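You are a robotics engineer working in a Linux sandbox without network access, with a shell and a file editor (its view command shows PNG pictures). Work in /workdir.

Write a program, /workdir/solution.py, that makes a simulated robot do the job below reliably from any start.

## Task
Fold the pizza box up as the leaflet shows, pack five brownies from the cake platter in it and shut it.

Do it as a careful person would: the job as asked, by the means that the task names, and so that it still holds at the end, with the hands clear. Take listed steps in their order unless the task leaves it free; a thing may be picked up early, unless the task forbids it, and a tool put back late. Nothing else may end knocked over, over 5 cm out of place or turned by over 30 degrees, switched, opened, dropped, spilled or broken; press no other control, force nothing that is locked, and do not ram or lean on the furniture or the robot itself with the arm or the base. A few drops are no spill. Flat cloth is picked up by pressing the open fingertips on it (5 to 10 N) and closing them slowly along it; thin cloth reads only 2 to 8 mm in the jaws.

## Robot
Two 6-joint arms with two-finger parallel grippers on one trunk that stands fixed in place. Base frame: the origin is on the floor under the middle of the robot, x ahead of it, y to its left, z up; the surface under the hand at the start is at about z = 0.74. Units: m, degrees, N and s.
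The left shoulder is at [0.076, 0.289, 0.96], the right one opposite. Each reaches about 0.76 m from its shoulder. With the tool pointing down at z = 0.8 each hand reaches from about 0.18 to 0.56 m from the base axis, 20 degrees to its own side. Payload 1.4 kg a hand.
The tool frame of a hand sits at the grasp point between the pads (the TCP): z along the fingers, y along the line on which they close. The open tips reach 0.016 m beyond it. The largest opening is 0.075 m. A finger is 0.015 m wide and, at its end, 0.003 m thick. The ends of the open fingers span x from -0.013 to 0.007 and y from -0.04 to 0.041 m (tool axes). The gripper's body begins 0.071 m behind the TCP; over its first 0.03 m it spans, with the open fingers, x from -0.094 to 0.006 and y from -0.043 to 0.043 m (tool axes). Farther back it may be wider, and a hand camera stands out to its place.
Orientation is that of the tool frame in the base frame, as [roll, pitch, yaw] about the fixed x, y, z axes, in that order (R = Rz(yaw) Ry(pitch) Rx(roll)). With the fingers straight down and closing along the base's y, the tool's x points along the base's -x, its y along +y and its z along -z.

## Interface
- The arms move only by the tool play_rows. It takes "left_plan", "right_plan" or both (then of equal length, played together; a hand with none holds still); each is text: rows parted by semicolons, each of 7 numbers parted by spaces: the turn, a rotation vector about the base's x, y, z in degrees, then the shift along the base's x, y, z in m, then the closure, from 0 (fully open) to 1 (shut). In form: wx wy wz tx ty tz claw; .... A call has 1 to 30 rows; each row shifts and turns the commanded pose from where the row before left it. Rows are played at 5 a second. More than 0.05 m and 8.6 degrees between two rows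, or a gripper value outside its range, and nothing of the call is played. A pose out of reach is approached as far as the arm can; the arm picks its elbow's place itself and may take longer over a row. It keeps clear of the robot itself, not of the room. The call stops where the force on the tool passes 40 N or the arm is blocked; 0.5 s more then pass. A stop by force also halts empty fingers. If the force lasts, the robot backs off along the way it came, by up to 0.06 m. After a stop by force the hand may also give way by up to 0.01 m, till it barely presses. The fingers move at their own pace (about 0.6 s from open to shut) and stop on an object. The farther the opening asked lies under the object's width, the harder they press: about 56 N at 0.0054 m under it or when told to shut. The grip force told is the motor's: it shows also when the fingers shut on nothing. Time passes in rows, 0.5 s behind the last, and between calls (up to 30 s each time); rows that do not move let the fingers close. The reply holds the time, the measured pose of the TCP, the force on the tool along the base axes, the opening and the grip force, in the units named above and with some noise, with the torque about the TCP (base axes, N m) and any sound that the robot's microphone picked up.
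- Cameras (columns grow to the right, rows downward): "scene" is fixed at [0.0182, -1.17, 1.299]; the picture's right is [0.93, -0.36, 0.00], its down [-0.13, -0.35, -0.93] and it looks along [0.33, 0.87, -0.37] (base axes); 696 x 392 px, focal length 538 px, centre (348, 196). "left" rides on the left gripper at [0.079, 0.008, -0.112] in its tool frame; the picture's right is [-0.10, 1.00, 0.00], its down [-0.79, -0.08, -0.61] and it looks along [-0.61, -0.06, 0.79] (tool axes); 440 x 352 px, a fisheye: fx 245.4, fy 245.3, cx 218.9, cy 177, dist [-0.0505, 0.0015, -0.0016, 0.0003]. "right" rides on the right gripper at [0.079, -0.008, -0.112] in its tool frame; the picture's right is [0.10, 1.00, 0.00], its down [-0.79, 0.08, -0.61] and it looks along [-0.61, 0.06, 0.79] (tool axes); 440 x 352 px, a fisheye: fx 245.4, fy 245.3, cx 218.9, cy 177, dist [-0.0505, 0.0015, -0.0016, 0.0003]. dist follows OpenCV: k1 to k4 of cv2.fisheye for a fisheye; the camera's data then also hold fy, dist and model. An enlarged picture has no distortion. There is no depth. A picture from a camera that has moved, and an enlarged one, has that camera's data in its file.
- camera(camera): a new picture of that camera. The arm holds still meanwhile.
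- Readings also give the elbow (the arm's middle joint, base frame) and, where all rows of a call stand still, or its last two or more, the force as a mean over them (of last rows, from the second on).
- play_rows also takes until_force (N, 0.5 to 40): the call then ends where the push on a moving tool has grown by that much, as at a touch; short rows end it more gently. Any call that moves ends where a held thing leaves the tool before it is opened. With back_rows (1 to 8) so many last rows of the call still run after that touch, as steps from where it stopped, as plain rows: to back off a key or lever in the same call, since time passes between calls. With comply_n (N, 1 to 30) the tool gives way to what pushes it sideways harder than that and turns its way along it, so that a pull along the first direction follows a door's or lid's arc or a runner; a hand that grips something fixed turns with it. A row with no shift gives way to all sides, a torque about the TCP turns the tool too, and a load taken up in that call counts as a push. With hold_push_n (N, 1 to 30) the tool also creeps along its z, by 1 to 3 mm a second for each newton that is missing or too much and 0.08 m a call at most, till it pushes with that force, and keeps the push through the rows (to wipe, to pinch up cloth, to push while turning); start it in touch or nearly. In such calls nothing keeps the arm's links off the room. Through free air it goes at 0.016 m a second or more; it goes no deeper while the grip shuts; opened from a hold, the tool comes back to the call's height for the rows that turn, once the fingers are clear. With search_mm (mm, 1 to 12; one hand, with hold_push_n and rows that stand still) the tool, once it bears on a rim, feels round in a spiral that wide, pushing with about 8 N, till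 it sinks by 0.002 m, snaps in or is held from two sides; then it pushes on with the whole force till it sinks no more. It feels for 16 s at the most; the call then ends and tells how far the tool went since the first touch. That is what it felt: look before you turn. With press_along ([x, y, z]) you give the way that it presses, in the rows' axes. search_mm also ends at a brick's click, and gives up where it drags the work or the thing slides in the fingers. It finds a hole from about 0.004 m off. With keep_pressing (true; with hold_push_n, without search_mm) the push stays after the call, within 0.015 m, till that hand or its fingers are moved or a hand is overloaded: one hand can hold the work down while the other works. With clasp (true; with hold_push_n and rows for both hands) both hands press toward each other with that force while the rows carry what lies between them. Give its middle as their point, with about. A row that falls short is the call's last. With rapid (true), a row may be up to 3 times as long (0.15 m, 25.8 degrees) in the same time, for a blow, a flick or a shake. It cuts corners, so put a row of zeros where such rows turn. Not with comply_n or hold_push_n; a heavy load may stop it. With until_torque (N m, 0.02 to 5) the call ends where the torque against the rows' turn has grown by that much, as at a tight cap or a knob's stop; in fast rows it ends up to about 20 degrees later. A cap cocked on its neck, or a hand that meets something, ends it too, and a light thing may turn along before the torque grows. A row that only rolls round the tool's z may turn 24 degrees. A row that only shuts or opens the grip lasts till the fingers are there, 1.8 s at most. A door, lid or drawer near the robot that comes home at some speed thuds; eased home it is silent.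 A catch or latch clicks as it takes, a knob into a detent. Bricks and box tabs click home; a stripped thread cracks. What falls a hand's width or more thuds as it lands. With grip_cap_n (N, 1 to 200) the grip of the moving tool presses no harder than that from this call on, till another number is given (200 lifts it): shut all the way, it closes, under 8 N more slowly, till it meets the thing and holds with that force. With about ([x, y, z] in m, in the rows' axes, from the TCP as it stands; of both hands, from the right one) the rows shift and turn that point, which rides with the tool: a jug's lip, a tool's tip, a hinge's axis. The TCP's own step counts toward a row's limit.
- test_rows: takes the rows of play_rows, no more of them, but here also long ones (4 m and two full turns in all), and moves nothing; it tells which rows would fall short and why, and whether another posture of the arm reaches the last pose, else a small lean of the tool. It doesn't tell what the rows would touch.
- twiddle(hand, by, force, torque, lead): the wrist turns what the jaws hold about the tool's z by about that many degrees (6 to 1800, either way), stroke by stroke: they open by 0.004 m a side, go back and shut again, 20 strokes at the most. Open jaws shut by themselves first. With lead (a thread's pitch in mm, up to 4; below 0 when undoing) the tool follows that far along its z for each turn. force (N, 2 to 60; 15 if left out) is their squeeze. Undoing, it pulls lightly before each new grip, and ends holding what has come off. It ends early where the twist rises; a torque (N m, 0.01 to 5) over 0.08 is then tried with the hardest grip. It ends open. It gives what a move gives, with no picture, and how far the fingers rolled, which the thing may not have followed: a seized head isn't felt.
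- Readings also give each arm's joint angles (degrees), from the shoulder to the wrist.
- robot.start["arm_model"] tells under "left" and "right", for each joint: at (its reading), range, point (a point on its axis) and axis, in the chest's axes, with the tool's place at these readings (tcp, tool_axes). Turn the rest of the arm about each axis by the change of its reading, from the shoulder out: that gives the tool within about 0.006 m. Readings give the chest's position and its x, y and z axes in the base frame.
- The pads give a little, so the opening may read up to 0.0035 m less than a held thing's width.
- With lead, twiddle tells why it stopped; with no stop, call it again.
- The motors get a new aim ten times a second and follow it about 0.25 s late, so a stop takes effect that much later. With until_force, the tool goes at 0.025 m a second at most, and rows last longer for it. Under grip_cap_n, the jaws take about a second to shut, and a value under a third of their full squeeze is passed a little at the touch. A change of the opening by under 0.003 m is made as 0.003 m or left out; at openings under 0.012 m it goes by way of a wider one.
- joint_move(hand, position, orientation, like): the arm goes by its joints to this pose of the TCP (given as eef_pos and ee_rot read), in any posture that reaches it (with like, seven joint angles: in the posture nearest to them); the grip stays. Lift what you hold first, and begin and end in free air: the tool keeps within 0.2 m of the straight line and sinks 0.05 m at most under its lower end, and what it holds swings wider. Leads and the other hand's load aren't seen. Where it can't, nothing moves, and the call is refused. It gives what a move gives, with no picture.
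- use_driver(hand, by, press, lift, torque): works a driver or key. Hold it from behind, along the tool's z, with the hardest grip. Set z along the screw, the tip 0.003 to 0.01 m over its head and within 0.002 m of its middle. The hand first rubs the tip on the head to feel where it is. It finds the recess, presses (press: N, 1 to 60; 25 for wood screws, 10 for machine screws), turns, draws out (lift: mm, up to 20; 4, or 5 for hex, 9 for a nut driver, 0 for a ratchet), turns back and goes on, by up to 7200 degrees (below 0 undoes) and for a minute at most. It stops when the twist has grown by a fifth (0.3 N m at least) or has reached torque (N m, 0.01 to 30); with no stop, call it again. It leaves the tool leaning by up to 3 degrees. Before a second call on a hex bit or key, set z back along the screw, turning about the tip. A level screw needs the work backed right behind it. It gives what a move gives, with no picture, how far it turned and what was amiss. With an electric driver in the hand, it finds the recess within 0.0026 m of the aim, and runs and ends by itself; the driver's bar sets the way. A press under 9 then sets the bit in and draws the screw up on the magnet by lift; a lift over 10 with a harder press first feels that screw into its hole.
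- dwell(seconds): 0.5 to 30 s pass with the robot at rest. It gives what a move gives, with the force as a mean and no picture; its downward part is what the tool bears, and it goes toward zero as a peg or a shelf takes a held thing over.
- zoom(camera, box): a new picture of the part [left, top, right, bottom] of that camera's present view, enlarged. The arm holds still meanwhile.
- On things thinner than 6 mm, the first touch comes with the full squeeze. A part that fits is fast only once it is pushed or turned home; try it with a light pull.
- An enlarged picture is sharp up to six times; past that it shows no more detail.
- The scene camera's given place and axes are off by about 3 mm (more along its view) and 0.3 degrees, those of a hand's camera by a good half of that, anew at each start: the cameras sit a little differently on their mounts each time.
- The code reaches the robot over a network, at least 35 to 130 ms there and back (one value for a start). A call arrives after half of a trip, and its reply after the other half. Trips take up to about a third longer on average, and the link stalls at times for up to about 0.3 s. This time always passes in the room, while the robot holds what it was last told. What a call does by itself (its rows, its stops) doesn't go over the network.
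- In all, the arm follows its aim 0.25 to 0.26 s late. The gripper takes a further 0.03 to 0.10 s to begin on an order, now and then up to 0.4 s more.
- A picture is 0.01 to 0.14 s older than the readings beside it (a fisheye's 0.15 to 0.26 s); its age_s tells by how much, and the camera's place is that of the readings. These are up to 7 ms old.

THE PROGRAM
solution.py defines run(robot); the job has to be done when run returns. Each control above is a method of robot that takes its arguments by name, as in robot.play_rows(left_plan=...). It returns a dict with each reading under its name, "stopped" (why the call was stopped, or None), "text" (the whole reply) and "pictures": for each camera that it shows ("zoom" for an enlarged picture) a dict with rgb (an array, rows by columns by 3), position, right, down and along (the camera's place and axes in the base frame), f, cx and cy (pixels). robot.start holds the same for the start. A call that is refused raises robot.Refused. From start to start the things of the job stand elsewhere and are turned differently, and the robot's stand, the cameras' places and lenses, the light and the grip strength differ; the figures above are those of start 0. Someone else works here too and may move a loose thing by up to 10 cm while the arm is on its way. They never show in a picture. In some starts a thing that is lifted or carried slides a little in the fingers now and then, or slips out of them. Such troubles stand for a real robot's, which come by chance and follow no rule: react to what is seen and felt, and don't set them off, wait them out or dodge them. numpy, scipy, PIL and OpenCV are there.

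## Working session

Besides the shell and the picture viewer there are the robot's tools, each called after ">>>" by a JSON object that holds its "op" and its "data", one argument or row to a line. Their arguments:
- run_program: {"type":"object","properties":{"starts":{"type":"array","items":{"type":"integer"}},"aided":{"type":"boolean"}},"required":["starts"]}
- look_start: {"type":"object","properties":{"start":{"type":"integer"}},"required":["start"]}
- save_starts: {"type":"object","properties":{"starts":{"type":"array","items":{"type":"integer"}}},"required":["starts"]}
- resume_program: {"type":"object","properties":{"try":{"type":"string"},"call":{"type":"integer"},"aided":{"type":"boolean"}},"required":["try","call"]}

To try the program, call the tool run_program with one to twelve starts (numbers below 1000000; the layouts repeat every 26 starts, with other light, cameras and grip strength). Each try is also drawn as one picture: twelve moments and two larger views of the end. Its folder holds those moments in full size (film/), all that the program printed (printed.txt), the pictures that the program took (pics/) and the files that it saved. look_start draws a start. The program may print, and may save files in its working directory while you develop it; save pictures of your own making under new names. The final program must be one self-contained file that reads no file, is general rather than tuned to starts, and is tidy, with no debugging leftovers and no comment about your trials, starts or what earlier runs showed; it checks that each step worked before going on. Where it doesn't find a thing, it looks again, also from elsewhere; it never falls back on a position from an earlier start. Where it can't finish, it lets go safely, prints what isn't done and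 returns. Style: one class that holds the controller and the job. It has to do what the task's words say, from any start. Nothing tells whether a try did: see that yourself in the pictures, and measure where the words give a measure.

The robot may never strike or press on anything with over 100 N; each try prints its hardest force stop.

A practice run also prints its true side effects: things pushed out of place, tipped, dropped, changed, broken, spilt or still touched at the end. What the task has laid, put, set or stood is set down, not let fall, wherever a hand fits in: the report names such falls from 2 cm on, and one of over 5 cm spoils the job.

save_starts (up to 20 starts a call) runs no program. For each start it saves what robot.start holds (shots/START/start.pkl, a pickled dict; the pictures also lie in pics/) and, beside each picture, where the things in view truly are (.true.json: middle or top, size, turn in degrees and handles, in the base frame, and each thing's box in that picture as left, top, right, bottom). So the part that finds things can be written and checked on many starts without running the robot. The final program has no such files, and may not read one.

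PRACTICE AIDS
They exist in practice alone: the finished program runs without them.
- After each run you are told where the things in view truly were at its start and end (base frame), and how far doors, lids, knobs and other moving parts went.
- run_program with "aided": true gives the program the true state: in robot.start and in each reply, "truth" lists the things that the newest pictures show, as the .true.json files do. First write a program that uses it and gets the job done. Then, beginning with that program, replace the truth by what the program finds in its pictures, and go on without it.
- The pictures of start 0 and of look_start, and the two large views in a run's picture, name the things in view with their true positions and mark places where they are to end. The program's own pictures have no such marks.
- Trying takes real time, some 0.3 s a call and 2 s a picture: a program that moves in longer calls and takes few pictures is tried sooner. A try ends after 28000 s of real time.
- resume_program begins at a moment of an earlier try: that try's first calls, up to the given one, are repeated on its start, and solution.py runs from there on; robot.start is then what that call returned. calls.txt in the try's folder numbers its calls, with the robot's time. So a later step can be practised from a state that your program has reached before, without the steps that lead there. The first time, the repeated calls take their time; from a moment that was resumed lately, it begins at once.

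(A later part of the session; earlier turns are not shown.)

View /tmp/a.png

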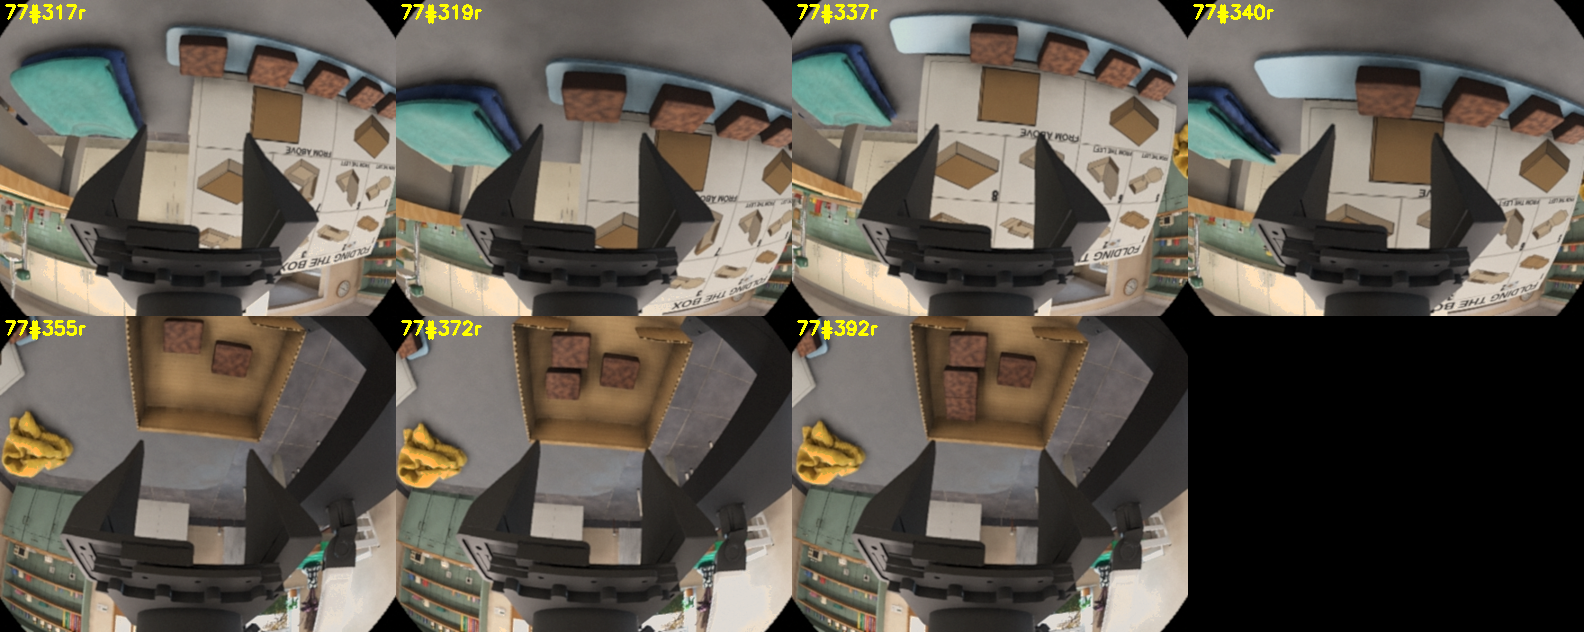

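```bash
cd /workdir; wc -l src/*.py; cat src/h_pack.py
```

```text
   383 src/a_head.py
   274 src/b_see.py
   195 src/c_move.py
   185 src/d_job.py
   254 src/e_two.py
   157 src/f_wall.py
   175 src/g_lid.py
   194 src/h_pack.py
   105 src/i_shut.py
     4 src/z_run.py
  1926 total

    # ------------------------------------------------------------ packing the brownies

    # Two columns of slots: X, the Y where a brownie comes down, and the Y that it is then moved up to.
    SLOTS = [(x, *ys) for ys in ((-0.045, -0.059), (0.012, -0.009), (0.055, 0.041)) for x in (0.04, -0.04)]
    GENTLE = 2.8                                           # the force that holds a brownie without a dent

    def easiest(self, choices, clear=True, least=-np.inf):
        """The choice whose waypoints are best within reach and clear of the box, or None if none scores the least."""
        rim, best = self.obstacles(), (least, None)
        for choice in sorted(choices, key=lambda choice: choice.cost):
            if 12 - choice.cost > best[0]:
                ways = stack(choice.phases())
                margin = min(self.margin(choice.hand, ways).min(), self.leeway(ways, rim).min() if clear else np.inf)
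                best = max(best, (min(margin, 12, 3 * margin) - choice.cost, choice), key=lambda entry: entry[0])
        return best[1]

    @staticmethod
    def astride(spot, heading, pitch, short, width, up=0.0):
        """The jaws are astride of a brownie that stands on spot, their tips so far short of its middle."""
        tool = attitude(heading, pitch)
        tip = spot + (up + 0.001 + 0.007 * sin(pitch)) * Z - short * turn(Z, heading)[:, 0]
        return Way(tip - tool @ TIP, tool, width, np.zeros(6))

    def pick_ways(self, heading, pitch, short, spot):
        """Waypoints to look at a brownie from higher up and from close by, to stand astride of it and to lift it."""
        at = partial(self.astride, spot, heading, pitch, short)
        return [self.astride(spot, heading, pitch, short + 0.06 * sin(pitch) ** 2, 0.07, 0.11), at(0.07, 0.04), at(0.07), at(0.047, 0.032)]

    def place_ways(self, heading, pitch, short, slot):
        """Waypoints to bring a brownie over a slot, down, up to its neighbour and to let go."""
        origin, axes = self.box_frame()
        down, home = (origin + axes @ vec(slot[0], y, CARD) for y in slot[1:])
        return [self.astride(spot, heading + np.degrees(self.state[BOX][2]), pitch, short, width, up) for spot, width, up in (
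            (down, 0.047, 0.085), (down, 0.047, 0.005), (home, 0.047, 0.004), (home, 0.047, 0.001), (home, 0.062, 0.001))]

    def spot_brownie(self, hand, near, reach):
        """Look for the brownie that is nearest to a spot: its spot and yaw, and how its spot shifts with its height."""
        picture = self.snap(hand)
        found = self.find_brownies(hand, picture, near[2] - TABLE, near[:2], vec(reach, reach))
        found = found[(found[:, 3] > 0.6) & (self.is_inside(found) == self.is_inside(near[None])) & ~self.is_packed(found)]
        if not len(found):
            return None
        x, y, yaw, _ = found[np.linalg.norm(found[:, :2] - near[:2], axis=1).argmin()]
        ray = self.eye(hand, picture, self.state)[0] - vec(x, y, near[2] + BROWNIE[2])
        return vec(x, y, near[2]), yaw, ray / ray[2]

    def pick(self, spot, yaw):
        """Lift the brownie that is near a spot. Tells which hand holds it and how, or None."""
        for _ in range(3):
            turns = (0,) if spot[0] > self.platter_edge else (0, 90, -90)
            choice = self.easiest([
                Choice(0.12 * pitch + 0.4 * abs(skew) + 500 * short + 0.01 * abs(quarter), hand,
                       partial(self.pick_ways, yaw + quarter + skew, pitch, short, spot))
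                for hand, quarter, skew, pitch, short in product(HANDS, turns, (0, 7, -7, 14, -14), range(8, 57, 6), (0, 0.009))], least=-30)
            if not choice:
                return None
            hand, grip = choice.hand, choice.phases.args[:3]
            self.park(OTHER[hand])
            self.glide(hand, choice.phases()[0], 0.01)
            first = self.spot_brownie(hand, spot, 0.12)
            if not first:
                return None
            planned, (spot, yaw, slope) = vec(*spot[:2], yaw / 400), first
            if np.abs(planned - [*spot[:2], yaw / 400]).max() > 0.03:
                continue
            self.settle({hand: self.pick_ways(*grip, spot)[1:2]}, 0.004)
            second = self.spot_brownie(hand, spot, 0.04)
            if not second:
                continue
            parallax = second[2] - slope                   # the two views differ if the hand's height is not as reckoned
            rise = np.clip(parallax @ (spot - second[0]) / (parallax @ parallax + 0.1), -0.008, 0.008)
            if np.linalg.norm(spot - second[0] - rise * parallax) > 0.014:
                continue
            spot = second[0] + second[2] * [rise, rise, np.clip(rise, -0.004, 0.002)]
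            _, close, around, up = self.pick_ways(*grip, spot)
            self.settle({hand: [close]}, 0.003)
            self.move({hand: [around]}, step=0.015, still=1)
            self.set_jaws(hand, 0, self.GENTLE)
            if self.width(hand) > 0.0455:                  # they have stalled by rubbing on the platter
                self.set_jaws(hand, 0, self.GENTLE + 1)
            if self.holds(hand):
                self.settle({hand: [gripping(up)]}, 0.008, step=0.02)
                if self.holds(hand):
                    return hand, *grip[1:]
            self.set_jaws(hand, around.width, self.GENTLE)
            self.move({hand: [lifted(around, 0.075)]}, grip_cap_n=200)
        return None

    def set_jaws(self, hand, width, cap):
        """Tell the jaws an opening in one go: part of the way shut, they would squeeze a soft thing too hard."""
        self.move({hand: [self.aim[hand]._replace(width=width)] * 2}, step=1, still=2, grip_cap_n=cap)

    def holds(self, hand):
        return 0.034 < self.width(hand) < 0.053

    def carry_ways(self, start, above, share, height, aside):
        """Waypoints to carry a brownie at some height to beside the box, with this share of the hand's turn, and then
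        over the wall to a waypoint. It crosses the wall from so far aside of that waypoint."""
        origin, axes = self.box_frame()
        along = (above.tcp + above.tool @ TIP - origin) @ axes[:, 1] + aside
        beside = self.way(vec(0.16, along, height), axes.T @ between(start, above, share).tool, above.width)
        begin, over = (lifted(way, max((to.tcp + to.tool @ TIP - way.tcp - way.tool @ TIP)[2], 0))
                       for way, to in ((start, beside), (beside, above)))
        return [between(*ends, part) for ends in ((begin, beside), (over, above)) for part in np.linspace(0, 1, 5)]

    def carry(self, hand, above):
        """Take the brownie that a hand holds to a waypoint over the box. It stays low till it is beside the box."""
        start = self.aim[hand]._replace(width=above.width)
        if self.in_box(hand, TIP)[0][0] > 0.15:
            ways = self.easiest([
                Choice(100 * height + 30 * aside - share, hand, partial(self.carry_ways, start, above, share, height, aside * SIDE[hand]))
                for share, height, aside in product((0, 0.3, 0.6, 1), (0.045, 0.065, 0.09, 0.13), (0, 0.04, 0.08, 0.13, 0.19))]).phases()
            self.move({hand: [gripping(ways[0]), gripping(ways[4])]})
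            over = ways[5]
        else:
            over = self.over_the_box(hand, above)[0]
        if self.holds(hand):
            self.settle({hand: [gripping(over)]}, 0.01, step=0.025)
            self.settle({hand: [gripping(above)]}, 0.005)

    def place(self, hand, picked, short, slot):
        """Set the brownie that a hand holds, picked at some pitch, down in a slot."""
        choice = self.easiest([Choice(0.2 * abs(pitch - picked) + 0.1 * pitch, hand, partial(self.place_ways, heading, pitch, short, slot))
                               for heading, pitch in product((90, -90), range(0, 46, 5))])
        above, down, *home, released = choice.phases()
        self.carry(hand, above)
        if self.holds(hand):
            self.move({hand: [gripping(down)]}, step=0.02, still=1)
            self.move({hand: [gripping(way) for way in home]}, step=0.01, still=1)
        self.set_jaws(hand, released.width, self.GENTLE)
        self.move({hand: [lifted(self.aim[hand], 0.08)]}, grip_cap_n=200)
        self.disturb(0.002, 0.5)

    def on_floor(self, brownies):
        """Where brownies (rows that begin with x, y) are in the box frame."""
        origin, axes = self.box_frame()
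        return (brownies[:, :2] - origin[:2]) @ axes[:2, :2]

    def is_inside(self, brownies):
        return np.abs(self.on_floor(brownies)).max(1) < 0.09

    def is_packed(self, brownies):
        """Which brownies lie in one of the box's columns, clear of where the lid's wings and flap go."""
        across, along = self.on_floor(brownies).T
        return (np.abs(np.abs(across) - 0.04) < 0.02) & (np.abs(along + 0.01) < 0.067)

    def look_in(self, hand):
        """The brownies that are seen in the box."""
        choice = self.easiest([Choice(0.1 * pitch + 2 * np.linalg.norm(rotvec_of(attitude(heading) @ self.aim[hand].tool.T)), hand,
                                      lambda tool=attitude(heading, pitch): [self.way(NONE, tool, OPEN, 0.21 * Z)])
                               for heading, pitch in product((90, 45, 0, -45, -90), (0, 10, 20, 30))])
        self.glide(hand, choice.phases()[0])
        found = self.find_brownies(hand, self.look(hand), CARD, self.state[BOX][:2], vec(0.11, 0.11))
        return found[self.is_inside(found)]

    def note_brownies(self, hand, picture):
        """Add the brownies that a picture shows outside the box to those that are known."""
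        for brownie in self.find_brownies(hand, self.without_gripper(hand, picture), PLATTER, vec(0.48, 0), vec(0.3, 0.42)):
            if brownie[3] > 0.6 and not self.is_inside(brownie[None])[0]:
                self.loose = [known for known in self.loose if np.linalg.norm(known[:2] - brownie[:2]) > 0.042] + [brownie]

    def seek_brownies(self):
        """Look over the platter and the table with both hands; if no brownie shows, look along the box's sides, too."""
        self.loose, middle = [], self.state[BOX][0]
        for views in ([(min(self.platter_edge - 0.17, 0.48), 0.1, 0.24, -10, 35), (0.33, 0.1, 0.24, -10, 0)],
                      [(middle + 0.14, 0.19, 0.2, -80, 0), (max(middle - 0.12, 0.27), 0.22, 0.2, -80, 0)]):
            for hand, view in product(HANDS, views):
                self.overhead(hand, *view)
                self.note_brownies(hand, self.snap(hand))
            if self.loose:
                return

    def pack(self):
        """Bring brownies into the box till five are seen in it."""
        inside, self.loose = np.zeros((0, 4)), []
        for _ in range(12):
            taken = self.on_floor(inside[self.is_packed(inside)])
            free = [slot for slot in self.SLOTS if np.all(np.any(np.abs(taken - slot[:2]) > (0.062, 0.046), 1))]
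            astray = inside[~self.is_packed(inside) & (inside[:, 3] > 0.6)]
            if not self.loose and not len(astray):
                self.seek_brownies()
            self.loose.sort(key=lambda brownie: -brownie[1])
            if not free or not (self.loose or len(astray)):
                break
            x, y, yaw, _ = astray[0] if len(astray) else self.loose.pop()
            held = self.pick(vec(x, y, TABLE + (PLATTER if x > self.platter_edge else 0.002)), yaw)
            if held:
                self.place(*held, free[0])
            inside = self.look_in(held[0] if held else 'left' if y > 0 else 'right')
            if self.is_packed(inside).sum() >= 5:
                return
        if len(inside) < 5:
            raise GiveUp('only %d brownies are in the box' % len(inside))
```

```bash
cd /workdir; cat src/g_lid.py; cat /tmp/e.py; cat dev/mk.sh
```

```text
    # ------------------------------------------------------------ the back wall and the lid

    # For a panel as the blank lies flat: a point of its crease, the jaws astride of it, the corner of the jaws
    # that is nearest to the crease, and how far from the crease that corner grips.
    ASTRIDE = {
        'far wing': (vec(0.092, -0.308, 0), turn(Z, 24) @ attitude(roll=90), vec(0.007, 0, 0.016), 0.025),
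        'near wing': (vec(-0.092, -0.308, 0), turn(Z, -24) @ turn(Y, 180) @ attitude(roll=90), vec(0.007, 0, 0.016), 0.025),
        'flap': (vec(0, -0.3457, 0), turn(Z, -25) @ attitude(roll=90), vec(0.002, 0, 0.016), 0.014),
    }

    WALL_GRIP = 28                                         # a harder grip would squeeze the wall's tabs out of their slots

    def jaw_way(self, hinge, raised, twist, width, off=0.0, up=0.0, bent=None, pull=0):
        """The jaws are astride of a panel of the lid, which is twisted so far; off and up take them away from it."""
        crease, tool, lead, reach = self.ASTRIDE[hinge]
        rotation, shift = self.posed('lid', {'back wall': raised, 'lid': self.angle('lid') if bent is None else bent})
        swing = turn(cross(PANELS[hinge].outward, Z), twist)
        return self.way(rotation @ (crease + reach * swing @ PANELS[hinge].outward + up * Z) + shift, rotation @ swing @ tool,
                        width, lead + off * Z, -pull * rotation[:, 1], lead)

    def wall_grip(self, height=17, width=0.0, press=0):
        """The left hand's jaws are astride of the front wall, their tips so many mm up; it may hold the box down."""
        return self.way(vec(-16, 98, height) / 1000, attitude(), width, force=-press * Z, at=TIP - 0.06 * Y * (press > 5))

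    def twist_phases(self, hinge, raised, bend):
        """Waypoints to grip a panel of the raised lid, to twist it over and back to where it rests, and to let go."""
        rest, settled = self.angle('back wall'), 0.6 * bend - 6
        first, up = (28, 0.075) if hinge == 'near wing' else (0, 0.04)
        return [[self.jaw_way(hinge, rest, first, OPEN, 0.085, up), self.jaw_way(hinge, rest, first, OPEN, 0.08)],
                [self.jaw_way(hinge, rest, first, 0.065)], [self.jaw_way(hinge, rest, first, 0)],
                [self.jaw_way(hinge, rest + (raised - rest) * min(2 * share, 1), first + share * (bend - first), 0)
                 for share in np.linspace(0, 1, 11)],
                [self.jaw_way(hinge, raised + share * (rest - raised), bend + share * (settled - bend), 0) for share in (0.25, 0.5, 0.75, 1)],
                [self.jaw_way(hinge, rest, settled, 0.025, off) for off in (0, 0.04, 0.08)]]

    def take_box(self, height=17, opening=0.045):
        """Grip the front wall with the left hand."""
        for _ in range(3):
            self.glide('left', self.wall_grip(100, opening))
            self.look('left')
            if self.settle({'left': [self.wall_grip(65, opening)]}, 0.003):
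                self.move({'left': [self.wall_grip(height, opening)]}, step=0.02)
                self.move({'left': [self.wall_grip(height)]}, still=4, grip_cap_n=self.WALL_GRIP)
                self.holding = self.holds_wall()
                if self.holding:
                    return
                self.leave_box(height, opening)
        raise GiveUp('the front wall cannot be gripped')

    def leave_box(self, height=17, opening=0.04):
        self.bracing.clear()
        self.holding = False
        self.settle({'left': [self.wall_grip(height), self.wall_grip(height, opening), self.wall_grip(75, opening)]}, 0.03, step=0.02, grip_cap_n=200)
        self.disturb(0.002, 0.5)

    def hold_still(self, press, height=17):
        """Have the left hand, which grips the front wall, bear down on the table."""
        self.move({'left': [self.wall_grip(height), self.wall_grip(height, press=press)]}, step=0.012)
        self.bracing.add('left')

    def present(self, x, y, yaw, tilt):
        """Take the box that the left hand grips to a place, and stand it there, tipped on its front edge."""
        for _ in range(3):
            self.bracing.clear()
            self.state[TILT] = np.radians(max(tilt, 7))
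            ways = [lifted(self.wall_grip(), 0.008)]
            self.state[BOX] = x, y, np.radians(yaw)
            self.settle({'left': ways + [lifted(self.wall_grip(), 0.008)]}, 0.004, step=0.025)
            self.reset(TILT, np.radians(tilt), np.radians(2 * (tilt > 0)))
            self.hold_still(3 if tilt else 14)
            self.disturb(0.006, 2)
            if self.holds_wall():
                return
            self.reset(TILT, 0, 0)
            self.leave_box()
            self.disturb(0.02, 6)
            self.take_box()
        raise GiveUp('the box slips out of the hand')

    def stand_back(self, x, y, height, tool=None):
        """Take the right hand in a straight line to a place that is clear of the lid."""
        self.settle({'right': [Way(vec(x, y, TABLE + height), self.aim['right'].tool if tool is None else tool, OPEN, np.zeros(6))]},
                    0.03, step=0.05)

    def peer(self, way):
        self.settle({'right': self.over_the_box('right', way) if self.angle('back wall') < 10 else [way]}, 0.01, step=0.05)
        self.observe('right', self.snap('right'))

    def twist(self, hinge, raised, bend):
        """Grip a panel of the lid and bend it over."""
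        for _ in range(5):
            self.peer(self.twist_phases(hinge, raised, bend)[0][0])
            near, around, grip, twist, back, away = self.twist_phases(hinge, raised, bend)
            self.settle({'right': near[1:] + around}, 0.004)
            self.move({'right': grip}, still=6, grip_cap_n=200)
            if not self.layers('right'):
                self.move({'right': around + near[1:]}, step=0.02)
                self.expect('back wall', self.angle('back wall'), 7)
                continue
            self.move({'right': twist}, step=0.02, still=SET)
            held = self.layers('right') > 0
            self.move({'right': back + away}, step=0.02)
            self.expect(hinge, *((0.6 * bend - 6, 6) if held else (35, 20)))
            self.expect('back wall', self.angle('back wall') - 2, 4.9)
            self.expect('lid', self.angle('lid'), 3)
            if held:
                return
        raise GiveUp('the %s cannot be gripped' % hinge)

    def lid_way(self, across, pitch, raised, bent, along, lean, off=0.0, push=0.0):
        """The shut fingers touch the lid's outer face, so far along it from its hinge."""
        rotation, shift = self.posed('lid', {'back wall': raised, 'lid': bent})
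        spot, yaw = vec(across, -0.1525 - along, -CARD / 2 - 0.002 - off), np.interp(lean, (40, 70), (0, -20))
        return self.way(rotation @ spot + shift, turn(X, self.state[TILT] * 180 / np.pi) @ turn(Y, -pitch) @ attitude(yaw, roll=lean), 0,
                        force=push * (rotation[:, 2] + 0.5 * rotation[:, 1] * (bent < 60)))

    RISE = ((45, 0, 0.165, 72), (62, 3, 0.16, 70), (80, 8, 0.15, 68), (92, 17, 0.14, 64))     # as lid_way takes them

    def raise_back_wall(self, x):
        """Tip the box, put a finger under its lid, let the box down again and push the lid upright."""
        at = partial(self.lid_way, -0.02, 0)
        for _ in range(3):
            self.glide('right', Way(vec(0.36, -0.33, TABLE + 0.26), attitude(-35, roll=72), 0, np.zeros(6)), 0.03)
            self.present(x, 0.16, 0, 32)
            raised = max(self.angle('back wall') - 4, -4)
            self.settle({'right': [at(raised, -2, along, 72, 0.035) for along in (0.275, 0.2)]}, 0.006, step=0.04)
            plans = {hand: [] for hand in HANDS}
            for tilt in np.linspace(32, 0, 6):
                self.reset(TILT, np.radians(tilt), 0)
                plans['left'].append(self.wall_grip(press=3))
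                plans['right'].append(at(max(38 - 1.2 * tilt, raised), 0, 0.185, 72))
            self.move(plans, step=0.015)
            self.hold_still(14)
            self.move({'right': [at(*step, push=1) for step in self.RISE]}, step=0.02, still=2)
            self.settle({'right': [at(*step) for step in self.RISE[::-1]] + [at(24, 0, along, 72, 0.02) for along in (0.18, 0.235)]},
                        0.03, step=0.03)
            self.stand_back(0.33, -0.25, 0.32, attitude(-25, roll=50))
            self.disturb(0.006, 2)
            self.expect('lid', -1, 2)
            self.expect('back wall', 24, 10)
            self.observe('right', self.snap('right'))
            if self.angle('back wall') > 14:
                return
        raise GiveUp('the back wall does not stay up')

    def tuck_ears(self):
        """Now that the sides are stiff, push the back ears in farther: the back wall would jam under one that stands out."""
        for ear in EARS[:2]:
            for _ in range(3):
                self.fold_ear(ear, EAR_PUSH['again'])
                if self.angle(ear) > 92:
                    break
        self.let_go()

    def fold_lid(self):
        """With the box in the left hand, crease the back wall, the wings and the flap."""
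        x = np.clip(0.355, self.table_edge + 0.04, self.platter_edge - 0.14)
        self.tuck_ears()
        self.take_box()
        self.raise_back_wall(x)
        self.present(x, 0.3, -22, 14)
        self.twist('far wing', 28, 168)
        self.stand_back(x - 0.065, -0.08, 0.31)
        self.present(x, 0.25, -10, 13)
        self.twist('near wing', 30, 168)
        self.stand_back(0.33, -0.24, 0.32, attitude(-25, roll=60))
        self.present(x, 0.14, 8, 6)
        self.twist('flap', 20, 135)
        self.stand_back(0.36, -0.33, 0.26, attitude(-25, roll=70))
        self.present(max(0.302, self.platter_edge - 0.274), 0.12, 0, 0)
        self.leave_box()
        self.expect('back wall', 24, 7)
        self.expect('lid', -3, 7)
        self.press_wall()
class Exp(Dev):
    def FINGERTIP(s, h): return -s.width(h) / 2 * Y * (h == 'left' and s.stage == 4)
    def roll(s):
        s.rolls = getattr(s, 'rolls', 0) + 1
        if s.rolls > 3: raise GiveUp('three rolls failed')
        r = super().roll(); s.mark('roll'); return r
def run(robot): main(robot, lambda j: j.go(), retire=True, cls=Exp)
#!/bin/bash
cd /workdir; cat src/[a-y]_*.py dev/wrap.py $1 > solution.py; cp solution.py /tmp/job.py; python3 -m py_compile solution.py && rm -rf __pycache__
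```

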